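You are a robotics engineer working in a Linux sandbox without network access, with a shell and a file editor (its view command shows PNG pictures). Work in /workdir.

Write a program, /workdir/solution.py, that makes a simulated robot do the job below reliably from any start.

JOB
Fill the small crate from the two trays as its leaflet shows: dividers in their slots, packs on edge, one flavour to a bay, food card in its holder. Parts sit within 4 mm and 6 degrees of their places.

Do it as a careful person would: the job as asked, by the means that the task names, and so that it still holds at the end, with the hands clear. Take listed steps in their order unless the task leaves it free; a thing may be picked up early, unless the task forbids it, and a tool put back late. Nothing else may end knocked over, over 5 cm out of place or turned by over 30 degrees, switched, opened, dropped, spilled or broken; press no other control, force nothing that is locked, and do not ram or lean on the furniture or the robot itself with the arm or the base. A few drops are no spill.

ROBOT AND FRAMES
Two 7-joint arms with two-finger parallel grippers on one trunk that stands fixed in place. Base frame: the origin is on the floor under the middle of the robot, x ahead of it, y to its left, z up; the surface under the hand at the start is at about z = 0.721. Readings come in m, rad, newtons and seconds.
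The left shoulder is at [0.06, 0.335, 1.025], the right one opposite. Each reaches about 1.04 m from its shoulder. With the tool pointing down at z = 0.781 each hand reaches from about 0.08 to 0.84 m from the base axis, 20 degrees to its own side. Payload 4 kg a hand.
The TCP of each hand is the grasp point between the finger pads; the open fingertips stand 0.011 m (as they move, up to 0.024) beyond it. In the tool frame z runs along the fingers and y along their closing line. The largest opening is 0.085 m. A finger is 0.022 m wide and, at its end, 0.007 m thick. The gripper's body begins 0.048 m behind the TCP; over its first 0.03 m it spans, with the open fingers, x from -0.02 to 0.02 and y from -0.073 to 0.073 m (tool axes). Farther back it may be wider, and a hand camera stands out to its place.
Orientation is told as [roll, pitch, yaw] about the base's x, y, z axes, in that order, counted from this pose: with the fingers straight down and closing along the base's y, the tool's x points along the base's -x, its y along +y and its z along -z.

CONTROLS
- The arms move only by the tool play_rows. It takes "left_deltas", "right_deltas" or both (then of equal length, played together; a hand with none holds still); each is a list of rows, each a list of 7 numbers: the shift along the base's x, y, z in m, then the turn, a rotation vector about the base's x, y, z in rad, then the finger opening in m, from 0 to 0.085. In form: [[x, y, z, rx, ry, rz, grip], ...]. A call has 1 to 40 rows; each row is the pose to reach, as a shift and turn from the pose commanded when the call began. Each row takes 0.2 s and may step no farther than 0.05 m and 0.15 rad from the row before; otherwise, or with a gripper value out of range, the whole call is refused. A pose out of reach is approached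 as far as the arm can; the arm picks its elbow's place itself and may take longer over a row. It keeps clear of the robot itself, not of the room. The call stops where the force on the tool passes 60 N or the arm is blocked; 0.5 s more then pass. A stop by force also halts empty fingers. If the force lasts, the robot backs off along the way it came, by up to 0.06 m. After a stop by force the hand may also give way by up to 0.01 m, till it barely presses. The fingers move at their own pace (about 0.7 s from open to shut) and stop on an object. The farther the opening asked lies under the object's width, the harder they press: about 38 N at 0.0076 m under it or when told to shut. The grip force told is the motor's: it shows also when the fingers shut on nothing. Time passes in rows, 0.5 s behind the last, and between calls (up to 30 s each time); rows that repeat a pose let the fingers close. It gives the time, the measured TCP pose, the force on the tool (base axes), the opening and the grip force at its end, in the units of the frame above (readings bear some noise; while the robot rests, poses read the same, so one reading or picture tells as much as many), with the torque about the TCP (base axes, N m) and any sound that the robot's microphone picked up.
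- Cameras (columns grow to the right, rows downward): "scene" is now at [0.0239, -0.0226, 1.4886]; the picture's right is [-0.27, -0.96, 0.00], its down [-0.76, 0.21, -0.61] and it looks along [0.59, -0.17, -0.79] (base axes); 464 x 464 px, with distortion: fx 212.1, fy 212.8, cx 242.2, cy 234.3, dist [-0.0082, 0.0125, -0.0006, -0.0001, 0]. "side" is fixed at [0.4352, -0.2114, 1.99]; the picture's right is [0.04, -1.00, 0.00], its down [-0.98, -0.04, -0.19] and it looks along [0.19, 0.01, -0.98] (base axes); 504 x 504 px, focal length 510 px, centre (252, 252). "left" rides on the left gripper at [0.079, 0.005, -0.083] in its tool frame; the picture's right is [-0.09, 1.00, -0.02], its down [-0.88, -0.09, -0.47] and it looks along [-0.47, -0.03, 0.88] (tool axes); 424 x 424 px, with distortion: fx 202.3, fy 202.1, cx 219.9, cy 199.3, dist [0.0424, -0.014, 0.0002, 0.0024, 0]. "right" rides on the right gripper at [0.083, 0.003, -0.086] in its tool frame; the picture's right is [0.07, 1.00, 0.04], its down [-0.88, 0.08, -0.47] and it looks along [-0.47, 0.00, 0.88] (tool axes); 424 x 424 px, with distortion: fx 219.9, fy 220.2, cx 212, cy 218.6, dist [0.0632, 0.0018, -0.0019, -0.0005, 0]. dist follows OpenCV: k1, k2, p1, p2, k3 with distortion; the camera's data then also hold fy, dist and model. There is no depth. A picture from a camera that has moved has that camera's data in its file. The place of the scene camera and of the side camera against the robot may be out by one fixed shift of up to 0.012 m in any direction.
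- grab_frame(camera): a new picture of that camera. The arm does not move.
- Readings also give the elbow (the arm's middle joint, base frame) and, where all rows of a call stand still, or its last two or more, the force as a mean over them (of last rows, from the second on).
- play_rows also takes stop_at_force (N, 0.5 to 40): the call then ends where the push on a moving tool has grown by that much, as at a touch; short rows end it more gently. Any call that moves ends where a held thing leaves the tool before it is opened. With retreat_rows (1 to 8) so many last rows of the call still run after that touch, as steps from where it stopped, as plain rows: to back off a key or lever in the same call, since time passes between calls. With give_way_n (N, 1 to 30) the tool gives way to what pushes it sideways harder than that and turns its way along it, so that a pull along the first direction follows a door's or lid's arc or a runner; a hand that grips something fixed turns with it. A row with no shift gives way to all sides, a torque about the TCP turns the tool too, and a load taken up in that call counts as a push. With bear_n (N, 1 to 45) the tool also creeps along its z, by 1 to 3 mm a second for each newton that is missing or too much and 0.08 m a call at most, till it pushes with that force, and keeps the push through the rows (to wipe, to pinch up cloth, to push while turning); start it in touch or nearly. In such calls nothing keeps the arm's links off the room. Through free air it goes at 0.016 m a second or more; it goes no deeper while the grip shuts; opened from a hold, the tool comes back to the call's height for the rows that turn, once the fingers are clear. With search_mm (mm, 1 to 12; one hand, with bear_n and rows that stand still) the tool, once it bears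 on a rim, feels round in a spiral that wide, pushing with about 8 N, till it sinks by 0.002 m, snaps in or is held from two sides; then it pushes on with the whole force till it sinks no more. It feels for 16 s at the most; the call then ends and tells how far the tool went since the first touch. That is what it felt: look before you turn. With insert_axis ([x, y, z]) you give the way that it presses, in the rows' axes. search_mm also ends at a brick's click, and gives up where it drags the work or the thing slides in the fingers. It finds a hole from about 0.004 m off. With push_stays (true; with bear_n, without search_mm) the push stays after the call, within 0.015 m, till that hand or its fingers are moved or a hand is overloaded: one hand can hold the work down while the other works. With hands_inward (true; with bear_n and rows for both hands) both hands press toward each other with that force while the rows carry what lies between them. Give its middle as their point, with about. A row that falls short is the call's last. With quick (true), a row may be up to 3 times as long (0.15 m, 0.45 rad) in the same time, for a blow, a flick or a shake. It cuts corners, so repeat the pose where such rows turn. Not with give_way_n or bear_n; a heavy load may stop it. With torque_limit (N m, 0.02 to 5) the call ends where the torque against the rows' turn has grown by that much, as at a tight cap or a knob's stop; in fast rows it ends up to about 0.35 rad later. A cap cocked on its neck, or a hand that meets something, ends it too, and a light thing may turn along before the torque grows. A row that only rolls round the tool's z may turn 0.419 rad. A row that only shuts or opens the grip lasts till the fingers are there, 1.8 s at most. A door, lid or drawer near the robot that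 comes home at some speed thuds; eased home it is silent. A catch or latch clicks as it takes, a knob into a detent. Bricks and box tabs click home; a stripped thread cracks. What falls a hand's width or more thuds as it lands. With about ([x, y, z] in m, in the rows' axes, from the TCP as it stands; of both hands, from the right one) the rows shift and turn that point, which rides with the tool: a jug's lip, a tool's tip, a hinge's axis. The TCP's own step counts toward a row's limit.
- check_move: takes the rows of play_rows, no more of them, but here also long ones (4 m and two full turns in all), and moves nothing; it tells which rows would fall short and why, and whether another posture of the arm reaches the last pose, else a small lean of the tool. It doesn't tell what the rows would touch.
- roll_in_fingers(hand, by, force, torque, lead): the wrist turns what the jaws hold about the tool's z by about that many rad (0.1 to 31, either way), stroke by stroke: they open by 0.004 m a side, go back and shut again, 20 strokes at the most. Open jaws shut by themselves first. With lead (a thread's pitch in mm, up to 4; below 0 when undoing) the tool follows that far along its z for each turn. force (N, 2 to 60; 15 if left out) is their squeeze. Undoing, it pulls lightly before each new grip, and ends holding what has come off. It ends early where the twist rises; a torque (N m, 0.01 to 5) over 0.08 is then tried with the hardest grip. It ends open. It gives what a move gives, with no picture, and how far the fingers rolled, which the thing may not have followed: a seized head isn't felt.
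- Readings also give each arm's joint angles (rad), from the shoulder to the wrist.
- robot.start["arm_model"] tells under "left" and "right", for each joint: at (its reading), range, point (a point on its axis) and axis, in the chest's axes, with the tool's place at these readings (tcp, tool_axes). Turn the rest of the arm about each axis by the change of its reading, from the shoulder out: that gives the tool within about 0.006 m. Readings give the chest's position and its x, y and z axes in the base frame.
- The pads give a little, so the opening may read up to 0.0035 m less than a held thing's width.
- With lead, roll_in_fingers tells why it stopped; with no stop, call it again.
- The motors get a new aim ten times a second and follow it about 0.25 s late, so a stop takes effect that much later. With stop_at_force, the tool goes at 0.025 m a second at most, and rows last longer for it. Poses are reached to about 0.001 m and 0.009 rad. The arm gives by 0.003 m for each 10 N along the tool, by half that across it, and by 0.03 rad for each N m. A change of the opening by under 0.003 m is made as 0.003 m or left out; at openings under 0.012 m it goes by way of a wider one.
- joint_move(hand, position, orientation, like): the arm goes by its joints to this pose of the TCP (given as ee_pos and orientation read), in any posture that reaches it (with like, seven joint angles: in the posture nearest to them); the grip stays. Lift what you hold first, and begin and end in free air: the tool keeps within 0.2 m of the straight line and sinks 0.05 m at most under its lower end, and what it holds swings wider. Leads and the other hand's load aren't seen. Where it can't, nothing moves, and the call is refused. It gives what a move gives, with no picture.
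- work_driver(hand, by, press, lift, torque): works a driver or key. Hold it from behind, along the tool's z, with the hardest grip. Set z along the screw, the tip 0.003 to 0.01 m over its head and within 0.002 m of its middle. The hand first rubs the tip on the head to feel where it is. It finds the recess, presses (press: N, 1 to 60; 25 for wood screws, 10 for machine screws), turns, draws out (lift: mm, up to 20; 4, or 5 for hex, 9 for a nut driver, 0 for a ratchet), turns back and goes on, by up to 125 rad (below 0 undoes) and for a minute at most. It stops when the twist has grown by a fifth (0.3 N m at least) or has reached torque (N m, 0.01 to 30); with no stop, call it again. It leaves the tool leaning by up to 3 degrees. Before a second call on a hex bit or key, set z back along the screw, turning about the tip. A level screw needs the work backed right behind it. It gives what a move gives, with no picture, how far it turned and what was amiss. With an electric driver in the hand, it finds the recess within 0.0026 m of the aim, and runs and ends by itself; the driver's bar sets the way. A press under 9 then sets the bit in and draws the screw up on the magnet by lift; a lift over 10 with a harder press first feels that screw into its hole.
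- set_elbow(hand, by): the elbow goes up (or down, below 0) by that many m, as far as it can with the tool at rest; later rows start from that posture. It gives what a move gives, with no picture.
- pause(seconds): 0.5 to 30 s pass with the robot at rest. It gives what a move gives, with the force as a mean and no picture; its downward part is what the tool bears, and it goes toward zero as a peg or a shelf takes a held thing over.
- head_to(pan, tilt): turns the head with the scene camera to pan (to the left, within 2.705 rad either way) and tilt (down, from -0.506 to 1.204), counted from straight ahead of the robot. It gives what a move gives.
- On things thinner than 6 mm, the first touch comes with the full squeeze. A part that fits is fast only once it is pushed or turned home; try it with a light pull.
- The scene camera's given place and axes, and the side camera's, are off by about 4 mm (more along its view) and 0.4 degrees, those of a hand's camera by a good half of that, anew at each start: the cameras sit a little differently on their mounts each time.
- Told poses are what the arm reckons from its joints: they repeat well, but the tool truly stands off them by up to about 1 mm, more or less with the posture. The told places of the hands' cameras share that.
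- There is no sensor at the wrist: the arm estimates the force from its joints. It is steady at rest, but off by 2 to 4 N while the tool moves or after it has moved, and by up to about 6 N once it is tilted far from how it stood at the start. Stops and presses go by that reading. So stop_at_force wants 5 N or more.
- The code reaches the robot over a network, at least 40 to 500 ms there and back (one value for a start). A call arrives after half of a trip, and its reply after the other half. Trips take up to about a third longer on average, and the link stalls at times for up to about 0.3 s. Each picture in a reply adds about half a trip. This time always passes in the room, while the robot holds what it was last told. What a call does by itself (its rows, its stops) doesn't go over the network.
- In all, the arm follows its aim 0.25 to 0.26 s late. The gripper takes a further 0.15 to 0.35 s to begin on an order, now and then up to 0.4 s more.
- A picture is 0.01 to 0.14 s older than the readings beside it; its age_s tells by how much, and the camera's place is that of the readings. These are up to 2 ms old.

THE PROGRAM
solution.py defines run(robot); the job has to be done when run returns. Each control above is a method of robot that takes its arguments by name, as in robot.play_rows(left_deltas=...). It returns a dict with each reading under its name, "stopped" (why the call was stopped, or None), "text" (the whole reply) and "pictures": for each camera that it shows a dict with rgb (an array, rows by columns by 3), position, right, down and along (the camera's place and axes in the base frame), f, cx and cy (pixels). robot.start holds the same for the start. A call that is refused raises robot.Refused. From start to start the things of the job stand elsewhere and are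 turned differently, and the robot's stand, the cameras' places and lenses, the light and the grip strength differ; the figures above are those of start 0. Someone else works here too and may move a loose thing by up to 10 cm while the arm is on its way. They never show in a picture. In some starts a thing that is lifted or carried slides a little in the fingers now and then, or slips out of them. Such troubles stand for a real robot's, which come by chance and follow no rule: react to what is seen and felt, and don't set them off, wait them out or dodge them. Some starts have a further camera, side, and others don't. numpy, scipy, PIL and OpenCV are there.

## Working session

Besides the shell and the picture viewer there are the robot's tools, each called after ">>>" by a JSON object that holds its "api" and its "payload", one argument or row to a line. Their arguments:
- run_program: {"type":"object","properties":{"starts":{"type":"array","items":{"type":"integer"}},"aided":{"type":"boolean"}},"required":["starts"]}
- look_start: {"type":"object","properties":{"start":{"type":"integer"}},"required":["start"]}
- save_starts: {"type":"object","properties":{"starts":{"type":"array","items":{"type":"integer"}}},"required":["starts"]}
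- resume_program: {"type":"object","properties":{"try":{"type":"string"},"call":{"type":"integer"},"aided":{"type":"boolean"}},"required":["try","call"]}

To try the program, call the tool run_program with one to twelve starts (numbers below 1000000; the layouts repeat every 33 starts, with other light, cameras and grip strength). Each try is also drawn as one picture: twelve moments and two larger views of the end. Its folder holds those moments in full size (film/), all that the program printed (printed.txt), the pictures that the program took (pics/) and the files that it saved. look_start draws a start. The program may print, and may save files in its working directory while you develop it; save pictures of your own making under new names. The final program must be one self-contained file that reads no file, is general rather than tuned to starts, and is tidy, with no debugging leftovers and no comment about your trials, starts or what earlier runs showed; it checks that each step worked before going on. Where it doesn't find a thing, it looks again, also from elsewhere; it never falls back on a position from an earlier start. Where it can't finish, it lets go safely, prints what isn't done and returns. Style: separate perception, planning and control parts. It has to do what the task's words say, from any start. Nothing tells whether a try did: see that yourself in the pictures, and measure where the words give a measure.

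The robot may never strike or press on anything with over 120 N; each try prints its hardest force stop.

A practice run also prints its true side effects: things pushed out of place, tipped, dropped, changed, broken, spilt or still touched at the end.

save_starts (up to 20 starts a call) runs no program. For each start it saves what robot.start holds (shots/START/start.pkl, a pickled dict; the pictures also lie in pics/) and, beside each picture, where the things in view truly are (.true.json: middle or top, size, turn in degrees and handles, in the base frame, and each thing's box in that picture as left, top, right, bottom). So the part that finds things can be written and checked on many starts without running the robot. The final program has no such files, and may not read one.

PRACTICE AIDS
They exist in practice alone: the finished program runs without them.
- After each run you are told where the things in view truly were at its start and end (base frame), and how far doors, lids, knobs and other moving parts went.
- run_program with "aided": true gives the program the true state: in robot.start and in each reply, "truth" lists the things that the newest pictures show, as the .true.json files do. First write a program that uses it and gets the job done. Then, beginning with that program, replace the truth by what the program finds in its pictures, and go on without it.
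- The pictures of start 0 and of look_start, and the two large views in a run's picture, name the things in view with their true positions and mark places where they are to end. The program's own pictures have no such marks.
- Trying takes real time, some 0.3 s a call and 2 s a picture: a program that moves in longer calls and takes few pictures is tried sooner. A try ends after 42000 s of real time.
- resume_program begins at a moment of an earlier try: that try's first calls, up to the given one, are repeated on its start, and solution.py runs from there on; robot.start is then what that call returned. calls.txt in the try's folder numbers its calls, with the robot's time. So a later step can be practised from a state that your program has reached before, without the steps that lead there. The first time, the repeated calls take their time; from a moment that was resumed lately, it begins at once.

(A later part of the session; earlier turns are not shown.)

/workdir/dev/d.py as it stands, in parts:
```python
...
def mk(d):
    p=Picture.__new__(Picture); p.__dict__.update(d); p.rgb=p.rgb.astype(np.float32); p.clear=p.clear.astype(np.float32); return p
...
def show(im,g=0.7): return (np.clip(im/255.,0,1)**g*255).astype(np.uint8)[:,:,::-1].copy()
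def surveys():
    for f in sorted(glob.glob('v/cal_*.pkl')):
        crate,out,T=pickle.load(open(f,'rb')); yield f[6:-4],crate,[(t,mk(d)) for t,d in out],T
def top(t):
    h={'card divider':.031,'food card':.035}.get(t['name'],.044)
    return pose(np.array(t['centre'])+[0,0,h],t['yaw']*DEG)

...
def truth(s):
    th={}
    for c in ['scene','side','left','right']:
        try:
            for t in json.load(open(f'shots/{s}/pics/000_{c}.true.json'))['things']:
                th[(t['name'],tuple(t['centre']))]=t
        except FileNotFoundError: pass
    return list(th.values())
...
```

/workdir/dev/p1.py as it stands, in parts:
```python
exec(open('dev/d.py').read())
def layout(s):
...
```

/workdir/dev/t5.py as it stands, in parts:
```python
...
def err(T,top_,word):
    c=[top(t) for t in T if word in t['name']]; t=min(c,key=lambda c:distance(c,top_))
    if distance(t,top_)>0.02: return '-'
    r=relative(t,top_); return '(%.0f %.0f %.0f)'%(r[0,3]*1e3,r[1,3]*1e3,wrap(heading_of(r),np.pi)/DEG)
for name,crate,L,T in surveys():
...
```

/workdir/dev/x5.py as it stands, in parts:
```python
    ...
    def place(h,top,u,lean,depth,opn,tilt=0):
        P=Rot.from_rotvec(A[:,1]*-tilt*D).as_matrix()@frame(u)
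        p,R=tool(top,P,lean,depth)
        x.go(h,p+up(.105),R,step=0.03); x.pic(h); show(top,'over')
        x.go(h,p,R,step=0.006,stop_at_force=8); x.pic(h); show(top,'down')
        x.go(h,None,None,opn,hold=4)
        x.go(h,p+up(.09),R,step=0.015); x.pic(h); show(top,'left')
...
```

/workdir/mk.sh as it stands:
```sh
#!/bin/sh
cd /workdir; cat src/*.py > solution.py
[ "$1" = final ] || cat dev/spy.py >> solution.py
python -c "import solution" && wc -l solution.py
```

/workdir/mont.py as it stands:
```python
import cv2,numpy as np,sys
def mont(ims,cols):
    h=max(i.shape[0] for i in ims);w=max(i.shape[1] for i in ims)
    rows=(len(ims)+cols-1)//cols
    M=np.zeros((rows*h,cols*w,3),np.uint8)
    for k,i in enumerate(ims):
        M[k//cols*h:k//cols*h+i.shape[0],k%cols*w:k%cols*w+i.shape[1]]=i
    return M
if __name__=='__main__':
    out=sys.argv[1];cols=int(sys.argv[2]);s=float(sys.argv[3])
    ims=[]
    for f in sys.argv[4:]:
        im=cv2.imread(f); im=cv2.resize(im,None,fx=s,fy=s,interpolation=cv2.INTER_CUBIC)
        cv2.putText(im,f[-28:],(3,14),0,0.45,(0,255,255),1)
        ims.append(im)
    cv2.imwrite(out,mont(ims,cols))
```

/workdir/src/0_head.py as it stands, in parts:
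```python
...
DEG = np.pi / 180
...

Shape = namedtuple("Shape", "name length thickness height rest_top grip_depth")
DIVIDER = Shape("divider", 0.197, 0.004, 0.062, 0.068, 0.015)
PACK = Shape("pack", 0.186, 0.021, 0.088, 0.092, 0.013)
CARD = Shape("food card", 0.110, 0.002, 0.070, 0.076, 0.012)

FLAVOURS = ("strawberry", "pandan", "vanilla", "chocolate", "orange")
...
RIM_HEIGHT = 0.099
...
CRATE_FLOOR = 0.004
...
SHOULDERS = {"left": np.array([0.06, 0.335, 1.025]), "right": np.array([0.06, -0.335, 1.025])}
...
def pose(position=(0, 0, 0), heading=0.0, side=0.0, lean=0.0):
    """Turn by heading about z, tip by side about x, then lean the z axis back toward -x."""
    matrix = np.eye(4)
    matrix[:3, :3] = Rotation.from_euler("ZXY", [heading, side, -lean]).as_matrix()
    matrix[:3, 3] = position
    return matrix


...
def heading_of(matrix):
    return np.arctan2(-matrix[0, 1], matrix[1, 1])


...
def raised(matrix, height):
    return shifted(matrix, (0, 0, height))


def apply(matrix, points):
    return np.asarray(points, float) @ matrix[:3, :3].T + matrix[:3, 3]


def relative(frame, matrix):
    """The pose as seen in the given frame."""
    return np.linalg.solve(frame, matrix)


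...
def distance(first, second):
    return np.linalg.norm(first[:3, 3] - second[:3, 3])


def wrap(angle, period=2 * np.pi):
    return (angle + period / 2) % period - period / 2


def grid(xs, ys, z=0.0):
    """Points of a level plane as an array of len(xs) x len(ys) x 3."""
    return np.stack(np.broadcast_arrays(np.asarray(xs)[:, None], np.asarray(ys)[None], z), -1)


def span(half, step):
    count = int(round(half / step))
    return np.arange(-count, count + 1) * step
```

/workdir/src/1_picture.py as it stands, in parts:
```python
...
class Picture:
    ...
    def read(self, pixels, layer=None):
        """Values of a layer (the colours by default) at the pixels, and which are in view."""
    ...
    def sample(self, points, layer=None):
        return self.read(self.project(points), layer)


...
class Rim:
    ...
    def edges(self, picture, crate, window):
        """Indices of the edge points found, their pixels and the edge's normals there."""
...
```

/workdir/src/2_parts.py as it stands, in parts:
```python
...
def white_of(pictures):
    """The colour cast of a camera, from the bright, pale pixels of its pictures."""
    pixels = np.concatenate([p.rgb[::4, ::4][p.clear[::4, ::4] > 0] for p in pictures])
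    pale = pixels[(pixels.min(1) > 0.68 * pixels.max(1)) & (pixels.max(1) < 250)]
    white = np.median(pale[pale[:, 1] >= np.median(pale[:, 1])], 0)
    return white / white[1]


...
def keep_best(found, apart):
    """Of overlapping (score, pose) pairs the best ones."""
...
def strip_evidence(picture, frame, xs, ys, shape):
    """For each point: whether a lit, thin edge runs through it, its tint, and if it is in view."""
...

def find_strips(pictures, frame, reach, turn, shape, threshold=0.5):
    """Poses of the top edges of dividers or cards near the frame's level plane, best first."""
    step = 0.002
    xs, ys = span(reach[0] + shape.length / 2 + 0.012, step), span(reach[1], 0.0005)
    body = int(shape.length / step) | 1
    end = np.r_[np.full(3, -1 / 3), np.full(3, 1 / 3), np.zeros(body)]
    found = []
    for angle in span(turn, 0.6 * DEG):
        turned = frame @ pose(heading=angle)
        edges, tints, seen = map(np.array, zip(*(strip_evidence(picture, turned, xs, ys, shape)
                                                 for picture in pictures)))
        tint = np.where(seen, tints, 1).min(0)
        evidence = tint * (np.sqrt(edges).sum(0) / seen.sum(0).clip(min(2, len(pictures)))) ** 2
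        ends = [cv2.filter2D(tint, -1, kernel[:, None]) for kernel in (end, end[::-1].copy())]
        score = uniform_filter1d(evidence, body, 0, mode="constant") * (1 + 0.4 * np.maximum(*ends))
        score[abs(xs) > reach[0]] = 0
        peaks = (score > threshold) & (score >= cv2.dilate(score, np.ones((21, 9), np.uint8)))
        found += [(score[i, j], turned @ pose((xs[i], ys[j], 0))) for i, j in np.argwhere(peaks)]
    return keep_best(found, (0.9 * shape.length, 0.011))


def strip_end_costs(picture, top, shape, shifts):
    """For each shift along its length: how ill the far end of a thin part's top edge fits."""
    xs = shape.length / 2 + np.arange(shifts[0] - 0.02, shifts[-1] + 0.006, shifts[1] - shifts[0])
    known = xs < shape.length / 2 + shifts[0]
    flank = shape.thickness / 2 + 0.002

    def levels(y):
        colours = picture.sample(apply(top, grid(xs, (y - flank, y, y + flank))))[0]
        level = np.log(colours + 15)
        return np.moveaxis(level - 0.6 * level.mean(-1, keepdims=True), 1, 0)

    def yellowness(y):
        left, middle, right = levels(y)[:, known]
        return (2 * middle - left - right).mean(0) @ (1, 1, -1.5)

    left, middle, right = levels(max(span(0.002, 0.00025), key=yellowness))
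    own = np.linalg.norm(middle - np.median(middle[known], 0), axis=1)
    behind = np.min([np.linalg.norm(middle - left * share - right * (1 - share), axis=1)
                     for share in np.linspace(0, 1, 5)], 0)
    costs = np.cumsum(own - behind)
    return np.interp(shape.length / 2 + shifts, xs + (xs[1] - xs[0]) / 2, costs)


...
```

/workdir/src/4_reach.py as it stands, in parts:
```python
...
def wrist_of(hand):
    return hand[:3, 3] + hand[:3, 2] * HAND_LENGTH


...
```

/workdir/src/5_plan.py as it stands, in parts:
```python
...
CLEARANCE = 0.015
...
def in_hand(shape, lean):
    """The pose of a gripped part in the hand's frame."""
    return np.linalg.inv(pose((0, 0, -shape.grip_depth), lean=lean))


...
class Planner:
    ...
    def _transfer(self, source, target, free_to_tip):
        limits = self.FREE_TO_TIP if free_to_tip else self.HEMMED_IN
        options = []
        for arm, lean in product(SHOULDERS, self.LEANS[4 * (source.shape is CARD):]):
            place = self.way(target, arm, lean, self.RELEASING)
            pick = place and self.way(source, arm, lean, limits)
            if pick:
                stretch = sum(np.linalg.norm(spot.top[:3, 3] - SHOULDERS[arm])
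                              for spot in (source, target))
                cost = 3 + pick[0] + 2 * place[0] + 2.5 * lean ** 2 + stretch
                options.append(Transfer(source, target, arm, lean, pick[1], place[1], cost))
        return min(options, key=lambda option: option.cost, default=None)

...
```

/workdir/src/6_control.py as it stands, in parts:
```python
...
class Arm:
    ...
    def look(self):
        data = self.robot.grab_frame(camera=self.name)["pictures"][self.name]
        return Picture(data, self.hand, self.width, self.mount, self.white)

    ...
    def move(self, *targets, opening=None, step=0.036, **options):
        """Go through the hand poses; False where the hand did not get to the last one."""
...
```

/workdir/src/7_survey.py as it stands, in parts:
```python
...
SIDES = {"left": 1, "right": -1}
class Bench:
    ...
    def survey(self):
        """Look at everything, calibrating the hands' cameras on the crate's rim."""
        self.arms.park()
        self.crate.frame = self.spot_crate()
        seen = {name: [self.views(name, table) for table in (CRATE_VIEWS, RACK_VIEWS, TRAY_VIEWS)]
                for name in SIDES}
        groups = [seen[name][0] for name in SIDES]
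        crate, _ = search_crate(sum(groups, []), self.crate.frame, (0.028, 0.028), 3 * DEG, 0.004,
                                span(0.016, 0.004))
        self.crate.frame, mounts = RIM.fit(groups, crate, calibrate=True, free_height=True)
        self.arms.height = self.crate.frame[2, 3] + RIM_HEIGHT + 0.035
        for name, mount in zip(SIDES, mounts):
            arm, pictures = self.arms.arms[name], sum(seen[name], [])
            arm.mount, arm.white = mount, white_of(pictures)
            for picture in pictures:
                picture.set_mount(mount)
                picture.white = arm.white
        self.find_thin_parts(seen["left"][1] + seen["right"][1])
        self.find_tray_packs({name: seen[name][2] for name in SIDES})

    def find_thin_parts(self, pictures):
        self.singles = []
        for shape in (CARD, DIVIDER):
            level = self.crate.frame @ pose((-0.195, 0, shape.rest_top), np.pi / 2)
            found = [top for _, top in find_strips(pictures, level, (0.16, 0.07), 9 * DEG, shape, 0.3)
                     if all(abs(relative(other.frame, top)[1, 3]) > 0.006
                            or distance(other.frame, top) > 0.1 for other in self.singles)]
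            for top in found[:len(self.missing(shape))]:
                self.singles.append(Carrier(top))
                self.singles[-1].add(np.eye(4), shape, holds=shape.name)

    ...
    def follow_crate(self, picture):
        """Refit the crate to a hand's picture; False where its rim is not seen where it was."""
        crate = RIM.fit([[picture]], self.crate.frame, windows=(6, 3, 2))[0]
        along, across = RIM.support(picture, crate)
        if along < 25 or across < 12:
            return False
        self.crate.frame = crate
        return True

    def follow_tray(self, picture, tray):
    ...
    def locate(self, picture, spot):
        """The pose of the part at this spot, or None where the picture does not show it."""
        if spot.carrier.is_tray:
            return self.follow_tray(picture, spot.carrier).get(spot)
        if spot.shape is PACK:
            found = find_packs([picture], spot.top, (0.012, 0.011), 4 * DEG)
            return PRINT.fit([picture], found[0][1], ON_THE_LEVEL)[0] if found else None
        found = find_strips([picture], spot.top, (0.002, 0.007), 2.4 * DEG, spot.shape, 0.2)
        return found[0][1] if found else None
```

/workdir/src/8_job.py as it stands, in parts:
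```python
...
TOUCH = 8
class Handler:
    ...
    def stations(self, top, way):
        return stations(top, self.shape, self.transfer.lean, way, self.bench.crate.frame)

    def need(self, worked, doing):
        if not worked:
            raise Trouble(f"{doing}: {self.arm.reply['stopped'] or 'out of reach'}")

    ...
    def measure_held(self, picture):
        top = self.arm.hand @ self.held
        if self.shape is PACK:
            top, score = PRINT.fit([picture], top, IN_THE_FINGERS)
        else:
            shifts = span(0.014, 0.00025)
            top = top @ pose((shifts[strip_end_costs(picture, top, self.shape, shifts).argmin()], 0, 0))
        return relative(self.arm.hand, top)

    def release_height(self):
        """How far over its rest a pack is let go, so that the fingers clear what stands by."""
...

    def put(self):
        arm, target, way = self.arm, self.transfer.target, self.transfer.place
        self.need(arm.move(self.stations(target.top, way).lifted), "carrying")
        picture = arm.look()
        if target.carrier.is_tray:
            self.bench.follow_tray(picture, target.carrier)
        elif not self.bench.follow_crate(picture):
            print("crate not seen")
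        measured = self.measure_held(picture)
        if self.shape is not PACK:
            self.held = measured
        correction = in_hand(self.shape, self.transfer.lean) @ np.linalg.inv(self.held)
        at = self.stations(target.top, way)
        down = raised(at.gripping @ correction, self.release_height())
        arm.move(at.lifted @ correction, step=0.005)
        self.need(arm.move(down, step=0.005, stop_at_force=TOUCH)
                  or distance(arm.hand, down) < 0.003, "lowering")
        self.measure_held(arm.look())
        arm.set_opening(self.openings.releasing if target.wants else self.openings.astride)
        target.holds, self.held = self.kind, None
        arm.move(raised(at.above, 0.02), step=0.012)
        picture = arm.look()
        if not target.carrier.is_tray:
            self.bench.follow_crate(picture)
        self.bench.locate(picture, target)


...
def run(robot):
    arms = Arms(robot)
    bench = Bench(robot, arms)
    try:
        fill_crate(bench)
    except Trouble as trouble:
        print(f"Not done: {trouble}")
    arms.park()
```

View /workdir/runs/010_start4/film.png

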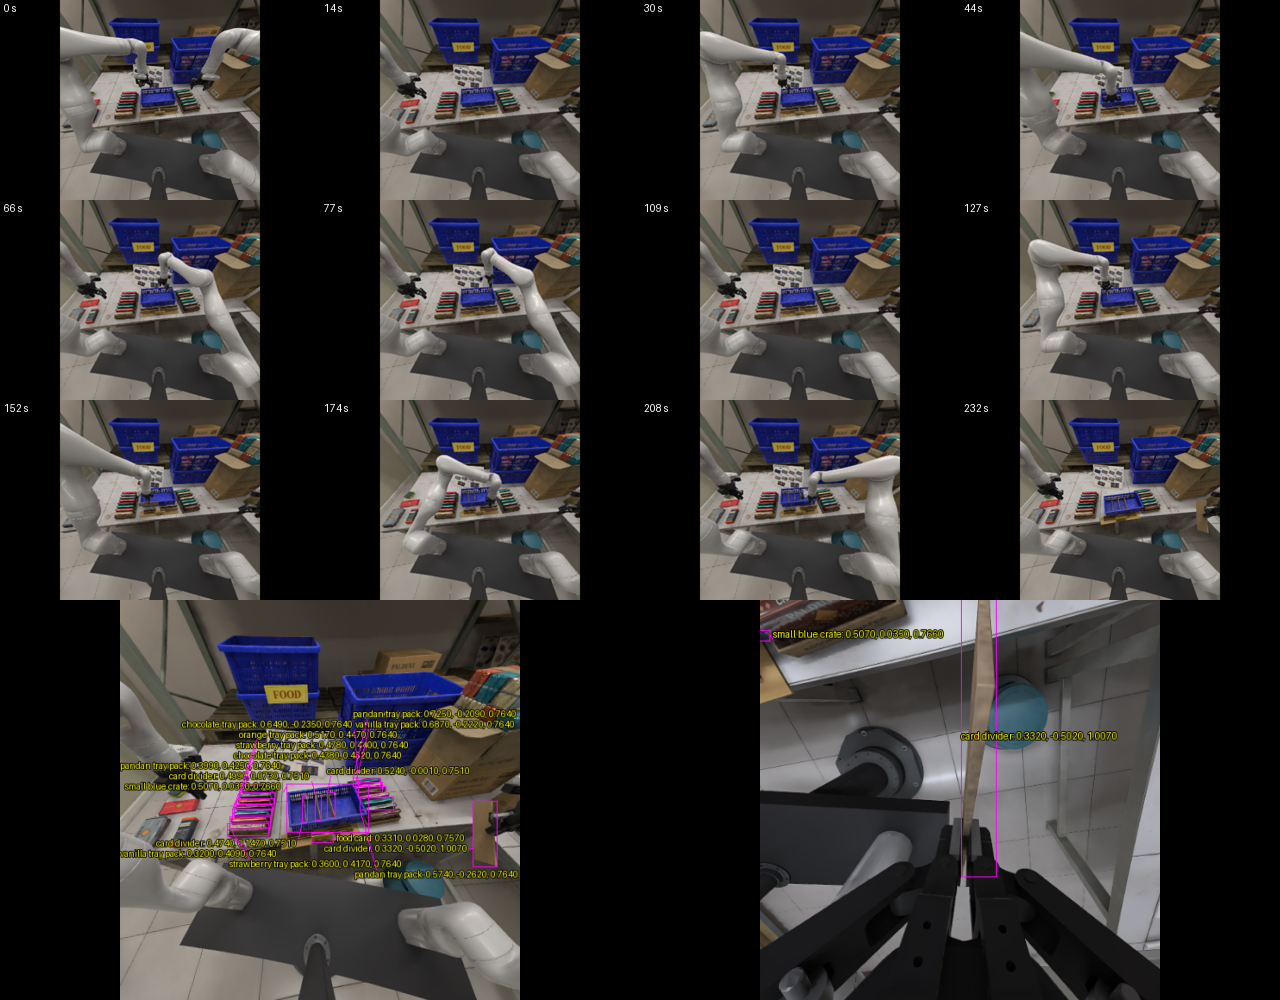

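```bash
cd /workdir && cat >> dev/d.py <<'E'
def load(run):
    L=pickle.load(open(glob.glob(f'runs/{run}*/log.pkl')[-1],'rb'))
    for d in L:
        q=d['p']; q['clear']=np.unpackbits(q['clear']).reshape(q['rgb'].shape[:2]); d['p']=mk(q)
    return L
def calibrated(L):
    for h in SIDES:
        last=[d['p'] for d in L if d['arm']==h and d['tag']]
        if last:
            m=relative(last[0].told,last[0].camera)
            for d in L:
                if d['arm']==h and not d['tag']: d['p'].camera=d['p'].told@m; d['p'].white=last[0].white
    return L
E
cat > dev/v.py <<'E'
exec(open('dev/d.py').read())
L=load(sys.argv[1]); s=float(sys.argv[3]); ims=[]
for i in sys.argv[4:]:
    im=cv2.resize(show(L[int(i)]['p'].rgb,.8),None,fx=s,fy=s,interpolation=cv2.INTER_CUBIC); cv2.putText(im,i,(3,14),0,.5,(0,255,255),1); ims.append(im)
if os.path.exists('v/a.png'): os.remove('v/a.png')
cv2.imwrite('v/a.png',mont(ims,int(sys.argv[2])))
E
python dev/v.py 010_start7 3 1.3 6 7 8 22 23 1
```

```text
(no output)
```

View /workdir/v/a.png

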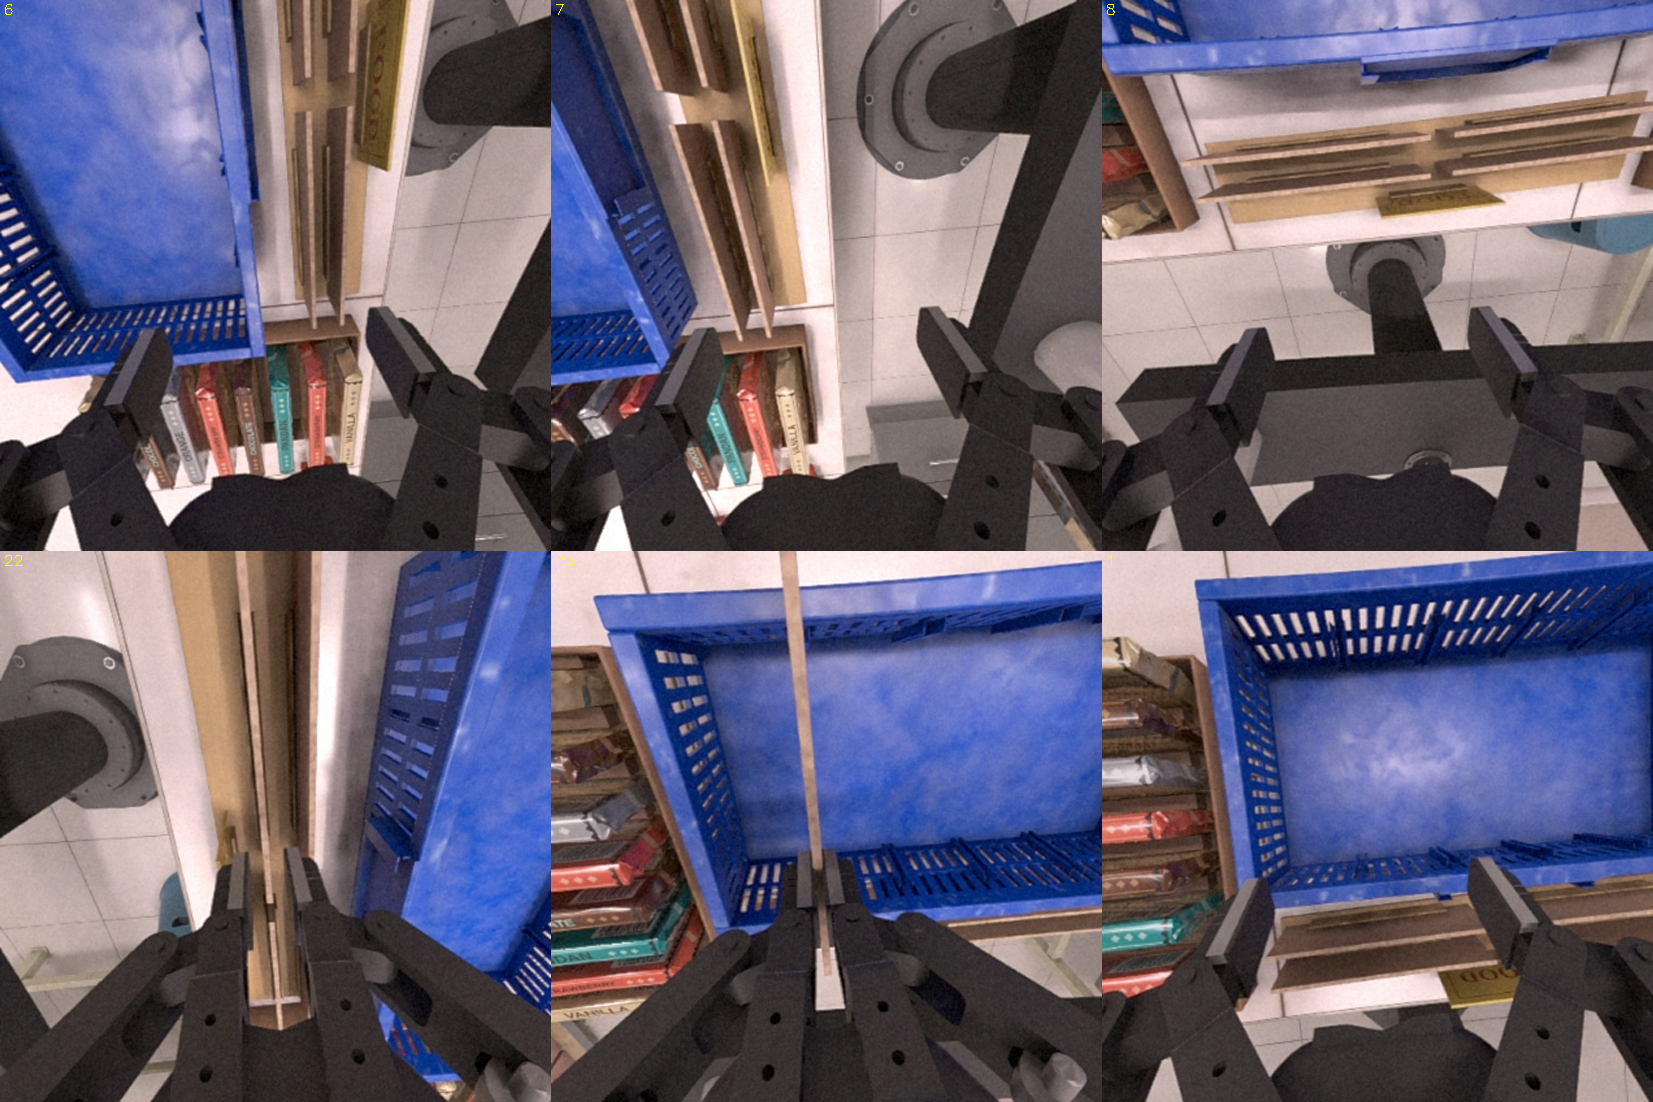

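```bash
cd /workdir && python - <<'E'
s=open('src/2_parts.py').read()
s=s.replace('''    end = np.r_[np.full(3, -1 / 3), np.full(3, 1 / 3), np.zeros(body)]
''','')
s=s.replace('''        ends = [cv2.filter2D(tint, -1, kernel[:, None]) for kernel in (end, end[::-1].copy())]
        score = uniform_filter1d(evidence, body, 0, mode="constant") * (1 + 0.4 * np.maximum(*ends))
''','''        score = uniform_filter1d(evidence, body, 0, mode="constant")
''')
s=s.replace('''def strip_end_costs(''','''def centre_strip(pictures, top, shape, reach):
    """Shift a thin part along its length to where both its upright ends show as edges."""
    shifts = span(reach, 0.0005)
    strength = np.zeros(len(shifts))
    for end in (-shape.length / 2, shape.length / 2):
        sums, counts = np.zeros((2, len(shifts)))
        for picture in pictures:
            face = np.sign(relative(top, picture.camera)[1, 3]) * shape.thickness / 2
            points = grid(shifts + end, np.arange(0, -0.03, -0.002), face)[..., (0, 2, 1)]
            (before, seen), (after, seen_too) = (picture.sample(apply(top, points + (step, 0, 0)))
                                                 for step in (-0.0015, 0.0015))
            change = np.linalg.norm(np.log((after + 10) / (before + 10)), axis=-1)
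            whole = (seen & seen_too).all(1)
            sums += np.tanh(change / 0.5).mean(1) * whole
            counts += whole
        strength += np.log(sums / np.maximum(counts, 1) + 0.05)
    return top @ pose((shifts[strength.argmax()], 0, 0)), strength


def strip_end_costs(''')
open('src/2_parts.py','w').write(s)
E
cat > dev/t10.py <<'E'
exec(open('dev/d.py').read())
def err(T,top_,word):
    c=[top(t) for t in T if word in t['name']]; t=min(c,key=lambda c:distance(c,top_))
    if abs(relative(t,top_)[1,3])>0.005: return '-'
    r=relative(t,top_); return '(%.0f %.0f %.0f)'%(r[0,3]*1e3,r[1,3]*1e3,wrap(heading_of(r),np.pi)/DEG)
sets=[]
for name,crate,L,T in surveys():
    for h in SIDES:
        w=white_of([p for t,p in L if t.startswith(h)])
        for t,p in L:
            if t.startswith(h): p.white=w
    sets.append((name,crate,[p for t,p in L if 'rack' in t],T))
for r in sys.argv[1:]:
    L=calibrated(load(r)); c=[d for d in L if d['tag']][0]
    sets.append((r,c['crate'],[L[i]['p'] for i in(6,7,8,17,18,19)],truth(int(r.split('start')[1])%33)))
for name,crate,P,T in sets:
    out=[]
    for sh,word,n in((DIVIDER,'divider',5),(CARD,'food',2)):
        for sc,tp in find_strips(P,crate@pose((-.195,0,sh.rest_top),np.pi/2),(.16,.07),9*DEG,sh,0.25)[:n]:
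            t2,st=centre_strip(P,tp,sh,.06); k=st.argmax(); o=st.copy(); o[max(k-10,0):k+11]=-9
            out.append('%.2f%s>%s[%.1f %.1f]'%(sc,err(T,tp,word),err(T,t2,word),st[k],o.max()))
    print(name,' '.join(out))
L=load('010_start7'); c=L[23]['crate']; calibrated(L); ims=[]
for i in (1,0,5,4):
  for sx in (1,-1):
    pts=grid(span(.2,.0005)[::-1],np.arange(.105,0,-.0005),sx*.0965).transpose(1,0,2)[...,(2,0,1)]
    im=show(L[i]['p'].sample(apply(c,pts))[0],.55)
    for z in range(0,110,10): cv2.putText(im,str(z),(0,210-2*z+3),0,.35,(0,255,255))
    ims.append(im)
cv2.imwrite('v/a.png',mont(ims,2))
E
rm -f v/a.png; python dev/t10.py 010_start4 010_start7
```

```text
33 0.94(-2 0 0)>(-1 0 0)[-1.2 -2.0] 0.88(-0 -0 0)>(-0 -0 0)[-1.5 -1.8] 0.86(4 -1 0)>(-1 -1 0)[-0.7 -1.4] 0.41(38 0 -1)>(3 1 -1)[-1.2 -1.5] 0.27->-[-2.1 -2.3] 0.79(-4 -1 1)>(0 -1 1)[-0.4 -2.7]
37 0.94(6 1 0)>(-0 1 0)[-1.0 -1.3] 0.92(8 -0 0)>(2 -0 0)[-1.0 -2.0] 0.88(37 -1 0)>(1 -1 0)[-1.5 -2.1] 0.45->-[-2.2 -2.2] 0.32(-52 0 -1)>(2 -0 -1)[-1.2 -2.0] 0.88(-2 -2 1)>(-1 -2 1)[-1.2 -2.8]
47 0.93(1 -1 0)>(0 -1 0)[-1.3 -1.5] 0.87(1 -0 0)>(0 -0 0)[-0.9 -1.7] 0.75(8 0 -0)>(3 0 -0)[-1.5 -2.0] 0.53(2 0 1)>(-1 0 1)[-0.8 -2.1] 0.90(-3 -2 0)>(-0 -2 0)[-0.6 -2.9] 0.47->-[-1.8 -2.0]
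50 0.96(1 -0 0)>(1 -0 0)[-1.0 -1.6] 0.95(-0 1 0)>(1 1 0)[-1.3 -1.7] 0.94(2 -0 0)>(0 -0 0)[-0.8 -1.8] 0.86(16 0 1)>(2 -0 1)[-0.8 -1.8] 0.49->-[-2.4 -2.6] 0.88(-3 -2 0)>(-2 -2 0)[-1.3 -2.6]
59 0.91(3 -0 -0)>(0 -0 -0)[-0.8 -1.9] 0.88(102 0 -0)>(-86 1 -0)[-2.8 -2.9] 0.77(-2 1 -0)>(-0 1 -0)[-1.0 -1.9] 0.41->-[-2.0 -2.0] 0.87(-3 -1 1)>(-1 -1 1)[-0.6 -2.2] 0.73->-[-2.0 -2.1]
61 0.90(3 1 -0)>(2 1 -0)[-0.7 -1.1] 0.85(27 -0 -0)>(-0 -0 -0)[-1.5 -1.6] 0.84(33 1 0)>(-0 0 0)[-1.1 -2.2] 0.69(1 -1 0)>(-1 -1 0)[-1.4 -1.8] 0.34->-[-1.9 -2.3] 0.79(-3 -0 0)>(1 -0 0)[-1.1 -2.6]
65 0.92(57 -1 -0)>(0 -1 -0)[-1.3 -1.9] 0.80(49 -0 -0)>(1 0 -0)[-0.8 -2.2] 0.55(-19 -0 1)>(-29 -0 1)[-2.0 -2.0] 0.25(-65 0 -2)>(-19 -1 -2)[-2.2 -2.3] 0.84(-4 -2 -0)>(-0 -2 -0)[-0.7 -2.6]
010_start4 0.91(0 -1 0)>(1 -1 0)[-0.6 -2.0] 0.89(-2 0 0)>(-1 0 0)[-1.3 -2.1] 0.87(56 -0 0)>(1 -1 0)[-1.2 -2.3] 0.32->-[-1.7 -1.9] 0.29->-[-1.8 -1.9] 0.88(-4 -2 0)>(-1 -2 0)[-0.9 -2.9]
010_start7 0.83(0 0 0)>(0 0 0)[-1.2 -2.0] 0.76(55 -0 0)>(-1 -1 0)[-1.6 -2.4] 0.71(-1 -0 0)>(1 -0 0)[-1.3 -1.8] 0.27(-48 -3 2)>(-1 -1 2)[-1.6 -2.0] 0.67(-5 -1 0)>(-2 -1 0)[-1.0 -2.6]
```

View /workdir/v/a.png

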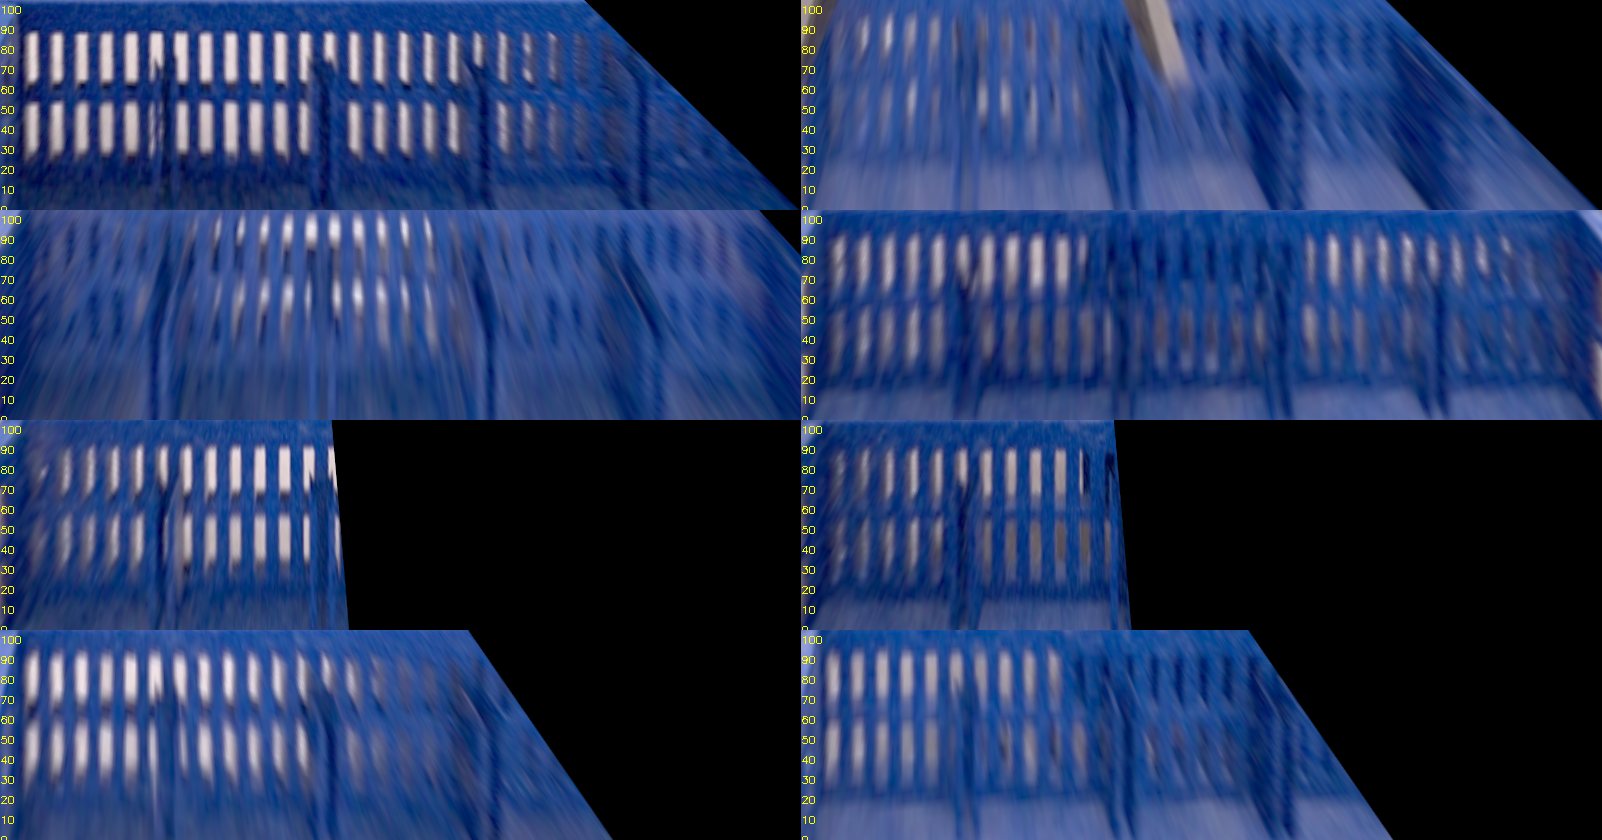

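```bash
cd /workdir && python - <<'E'
s=open('src/2_parts.py').read()
a=s.index('def find_strips'); b=s.index('def strip_end_costs')
s=s[:a]+'''def strip_map(pictures, frame, xs, ys, shape):
    """How well the pictures agree that a thin part's top edge runs through each point."""
    edges, tints, seen = map(np.array, zip(*(strip_evidence(picture, frame, xs, ys, shape)
                                             for picture in pictures)))
    agreement = np.sqrt(edges).sum(0) / seen.sum(0).clip(min(2, len(pictures)))
    return np.where(seen, tints, 1).min(0) * agreement ** 2


def find_strips(pictures, frame, reach, turn, shape, threshold):
    """Scores and poses of thin top edges near the frame's level plane; their ends are rough."""
    step = 0.002
    xs, ys = span(reach[0] + shape.length / 2, step), span(reach[1], 0.0005)
    found = []
    for angle in span(turn, 0.6 * DEG):
        turned = frame @ pose(heading=angle)
        score = uniform_filter1d(strip_map(pictures, turned, xs, ys, shape),
                                 int(shape.length / step) | 1, 0, mode="constant")
        score[abs(xs) > reach[0] + step / 2] = 0
        peaks = (score > threshold) & (score >= cv2.dilate(score, np.ones((1, 9), np.uint8)))
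        found += [(score[i, j], turned @ pose((xs[i], ys[j], 0)))
                  for i, j in np.argwhere(peaks) if i % 8 == len(xs) // 2 % 8]
    return keep_best(found, (0.05, 0.008))


def centre_strip(pictures, top, shape, reach):
    """Shift a thin part along its length to where both its upright ends show, and score it."""
    shifts = span(reach, 0.0005)
    strength = np.ones(len(shifts))
    for end in (-shape.length / 2, shape.length / 2):
        sums, counts = np.zeros((2, len(shifts)))
        for picture in pictures:
            face = np.sign(relative(top, picture.camera)[1, 3]) * shape.thickness / 2
            points = grid(shifts + end, np.arange(0, -0.03, -0.002), face)[..., (0, 2, 1)]
            (before, seen), (after, seen_too) = (picture.sample(apply(top, points + (step, 0, 0)))
                                                 for step in (-0.0015, 0.0015))
            change = np.linalg.norm(np.log((after + 10) / (before + 10)), axis=-1)
            whole = (seen & seen_too).all(1)
            sums += np.tanh(change / 0.5).mean(1) * whole
            counts += whole
        strength *= sums / np.maximum(counts, 1) + 0.05
    top = top @ pose((shifts[strength.argmax()], 0, 0))
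    body = strip_map(pictures, top, span(shape.length / 2, 0.002), span(0.001, 0.0005), shape)
    return body.max(1).mean() * np.sqrt(strength.max()), top


def find_thin_parts(pictures, frame, reach, turn, shape):
    """Scores and poses of the dividers or cards near the frame's level plane, best first."""
    found = [centre_strip(pictures, top, shape, 0.04)
             for _, top in find_strips(pictures, frame, reach, turn, shape, 0.3)]
    return keep_best(found, (0.95 * shape.length, 0.008))


'''+s[b:]
open('src/2_parts.py','w').write(s)
s=open('dev/t10.py').read()
a=s.index("        for sc,tp in find_strips"); b=s.index("    print(name,' '.join(out))")
s=s[:a]+"""        for sc,tp in find_thin_parts(P,crate@pose((-.195,0,sh.rest_top),np.pi/2),(.16,.07),9*DEG,sh)[:n+1]: out.append('%.2f%s'%(sc,err(T,tp,word)))
        out.append('|')
    print(name,' '.join(out))
"""
open('dev/t10.py','w').write(s)
E
time python dev/t10.py 010_start4 010_start7
```

```text
33 0.63(-1 -1 0) 0.52(-1 0 0) 0.43(-0 -0 0) 0.37(0 0 0) | 0.65(0 -1 1) |
37 0.58(2 -0 0) 0.57(-0 1 0) 0.38(1 -1 0) 0.35(0 -0 0) 0.18- 0.18- | 0.47(-1 -2 1) |
47 0.57(0 1 0) 0.55(0 -0 0) 0.49(0 -1 0) 0.36(-0 1 0) | 0.69(-0 -2 1) 0.18- 0.17- |
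50 0.62(0 -0 0) 0.61(2 -0 1) 0.59(1 -0 0) 0.50(1 1 0) 0.24- 0.15- | 0.46(-2 -2 0) |
59 0.62(0 -0 -0) 0.49(-0 0 -0) 0.49(-0 1 -0) 0.49(-0 1 -0) 0.24- 0.21- | 0.67(-1 -1 1) 0.23- 0.19- |
61 0.67(2 1 -0) 0.55(0 -0 0) 0.48(-0 0 0) 0.36(19 -1 -0) 0.14- | 0.49(1 -0 0) 0.00(-109 0 -1) |
65 0.53(1 0 -0) 0.52(1 -0 -0) 0.47(0 -1 -0) 0.46(1 -0 -0) | 0.58(-0 -2 -0) |
010_start4 0.68(1 -1 0) 0.57(1 -0 0) 0.48(1 -1 0) 0.48(-1 0 0) 0.13- | 0.57(-1 -2 0) |
010_start7 0.47(0 0 0) 0.44(0 -1 0) 0.41(1 -0 0) 0.34(-1 -0 0) | 0.39(-2 -1 0) |
real	0m50.675s
user	0m50.690s
sys	0m0.176s
```

```bash
cd /workdir && python - <<'E'
s=open('src/7_survey.py').read()
s=s.replace('''            found = [top for _, top in find_strips(pictures, level, (0.16, 0.07), 9 * DEG, shape, 0.3)
                     if all(abs(relative(other.frame, top)[1, 3]) > 0.006
                            or distance(other.frame, top) > 0.1 for other in self.singles)]
''','''            found = [top for score, top in find_thin_parts(pictures, level, (0.16, 0.07), 9 * DEG, shape)
                     if score > 0.27 and all(abs(relative(other.frame, top)[1, 3]) > 0.006 or
                                             distance(other.frame, top) > 0.1 for other in self.singles)]
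''')
s=s.replace("self.find_thin_parts(","self.take_in_rack(").replace("def find_thin_parts(self","def take_in_rack(self").replace("find_tray_packs","take_in_trays")
s=s.replace("(0.002, 0.007), 2.4 * DEG","(0, 0.007), 2.4 * DEG")
s=s.replace('''        if along < 25 or across < 12:
            return False
        self.crate.frame = crate
        return True
''','''        if along >= 25:
            change = relative(self.crate.frame, crate)
            change[1, 3] *= across >= 12
            self.crate.frame = self.crate.frame @ change
        return along >= 25 and across >= 12
''')
open('src/7_survey.py','w').write(s)
s=open('src/0_head.py').read()
s=s.replace('''Shape = namedtuple("Shape", "name length thickness height rest_top grip_depth")
DIVIDER = Shape("divider", 0.197, 0.004, 0.062, 0.068, 0.015)
PACK = Shape("pack", 0.186, 0.021, 0.088, 0.092, 0.013)
CARD = Shape("food card", 0.110, 0.002, 0.070, 0.076, 0.012)
''','''# least_lean: how far the hand has to lean for its camera to see the far end of the held part.
Shape = namedtuple("Shape", "name length thickness height rest_top grip_depth least_lean")
DIVIDER = Shape("divider", 0.197, 0.004, 0.062, 0.068, 0.015, 10 * DEG)
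PACK = Shape("pack", 0.186, 0.021, 0.088, 0.092, 0.013, 0.0)
CARD = Shape("food card", 0.110, 0.002, 0.070, 0.076, 0.012, 20 * DEG)
''')
open('src/0_head.py','w').write(s)
s=open('src/5_plan.py').read()
s=s.replace("self.LEANS[4 * (source.shape is CARD):]","self.LEANS[self.LEANS >= source.shape.least_lean]")
open('src/5_plan.py','w').write(s)
s=open('src/8_job.py').read()
s=s.replace("shifts = span(0.014, 0.00025)","shifts = span(0.022, 0.00025)")
s=s.replace('''        correction = in_hand(self.shape, self.transfer.lean) @ np.linalg.inv(self.held)
        at = self.stations(target.top, way)
        down = raised(at.gripping @ correction, self.release_height())
        arm.move(at.lifted @ correction, step=0.005)
        self.need(arm.move(down, step=0.005, stop_at_force=TOUCH)
                  or distance(arm.hand, down) < 0.003, "lowering")
''','''        correction = in_hand(self.shape, self.transfer.lean) @ np.linalg.inv(self.held)
        if self.shape is DIVIDER:
            self.thread_divider()
        else:
            arm.move(self.stations(target.top, way).lifted @ correction, step=0.005)
        at = self.stations(target.top, way)
        down = raised(at.gripping @ correction, self.release_height())
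        self.need(arm.move(down, step=0.005, stop_at_force=TOUCH)
                  or distance(arm.hand, down) < 0.008, "lowering")
''')
s=s.replace('''    def put(self):''','''    def thread_divider(self):
        """Bring the divider's foot in under the rim askew, where its ends have room, then square it."""
        arm, target = self.arm, self.transfer.target

        def hand(foot_height, skew):
            top = raised(target.top, foot_height - CRATE_FLOOR)
            return top @ pose(heading=self.transfer.place.flip + skew) @ np.linalg.inv(self.held)

        over, under = RIM_HEIGHT + CLEARANCE, RIM_HEIGHT - 0.009
        skew = min((18 * DEG, -18 * DEG), key=lambda skew: np.linalg.norm(
            wrist_of(hand(over, skew)) - SHOULDERS[arm.name]))
        arm.move(hand(over, skew))
        self.need(arm.move(hand(under, skew), hand(under, 0), step=0.01, stop_at_force=TOUCH),
                  "bringing a divider in")
        picture = arm.look()
        self.bench.follow_crate(picture)
        self.measure_held(picture)
        arm.move(hand(under, 0))

    def put(self):''')
s=s.replace('''        print(f"Not done: {trouble}")
''','''        print(f"Not done: {trouble}")
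        return
''')
open('src/8_job.py','w').write(s)
E
./mk.sh
```

```text
1232 solution.py
```

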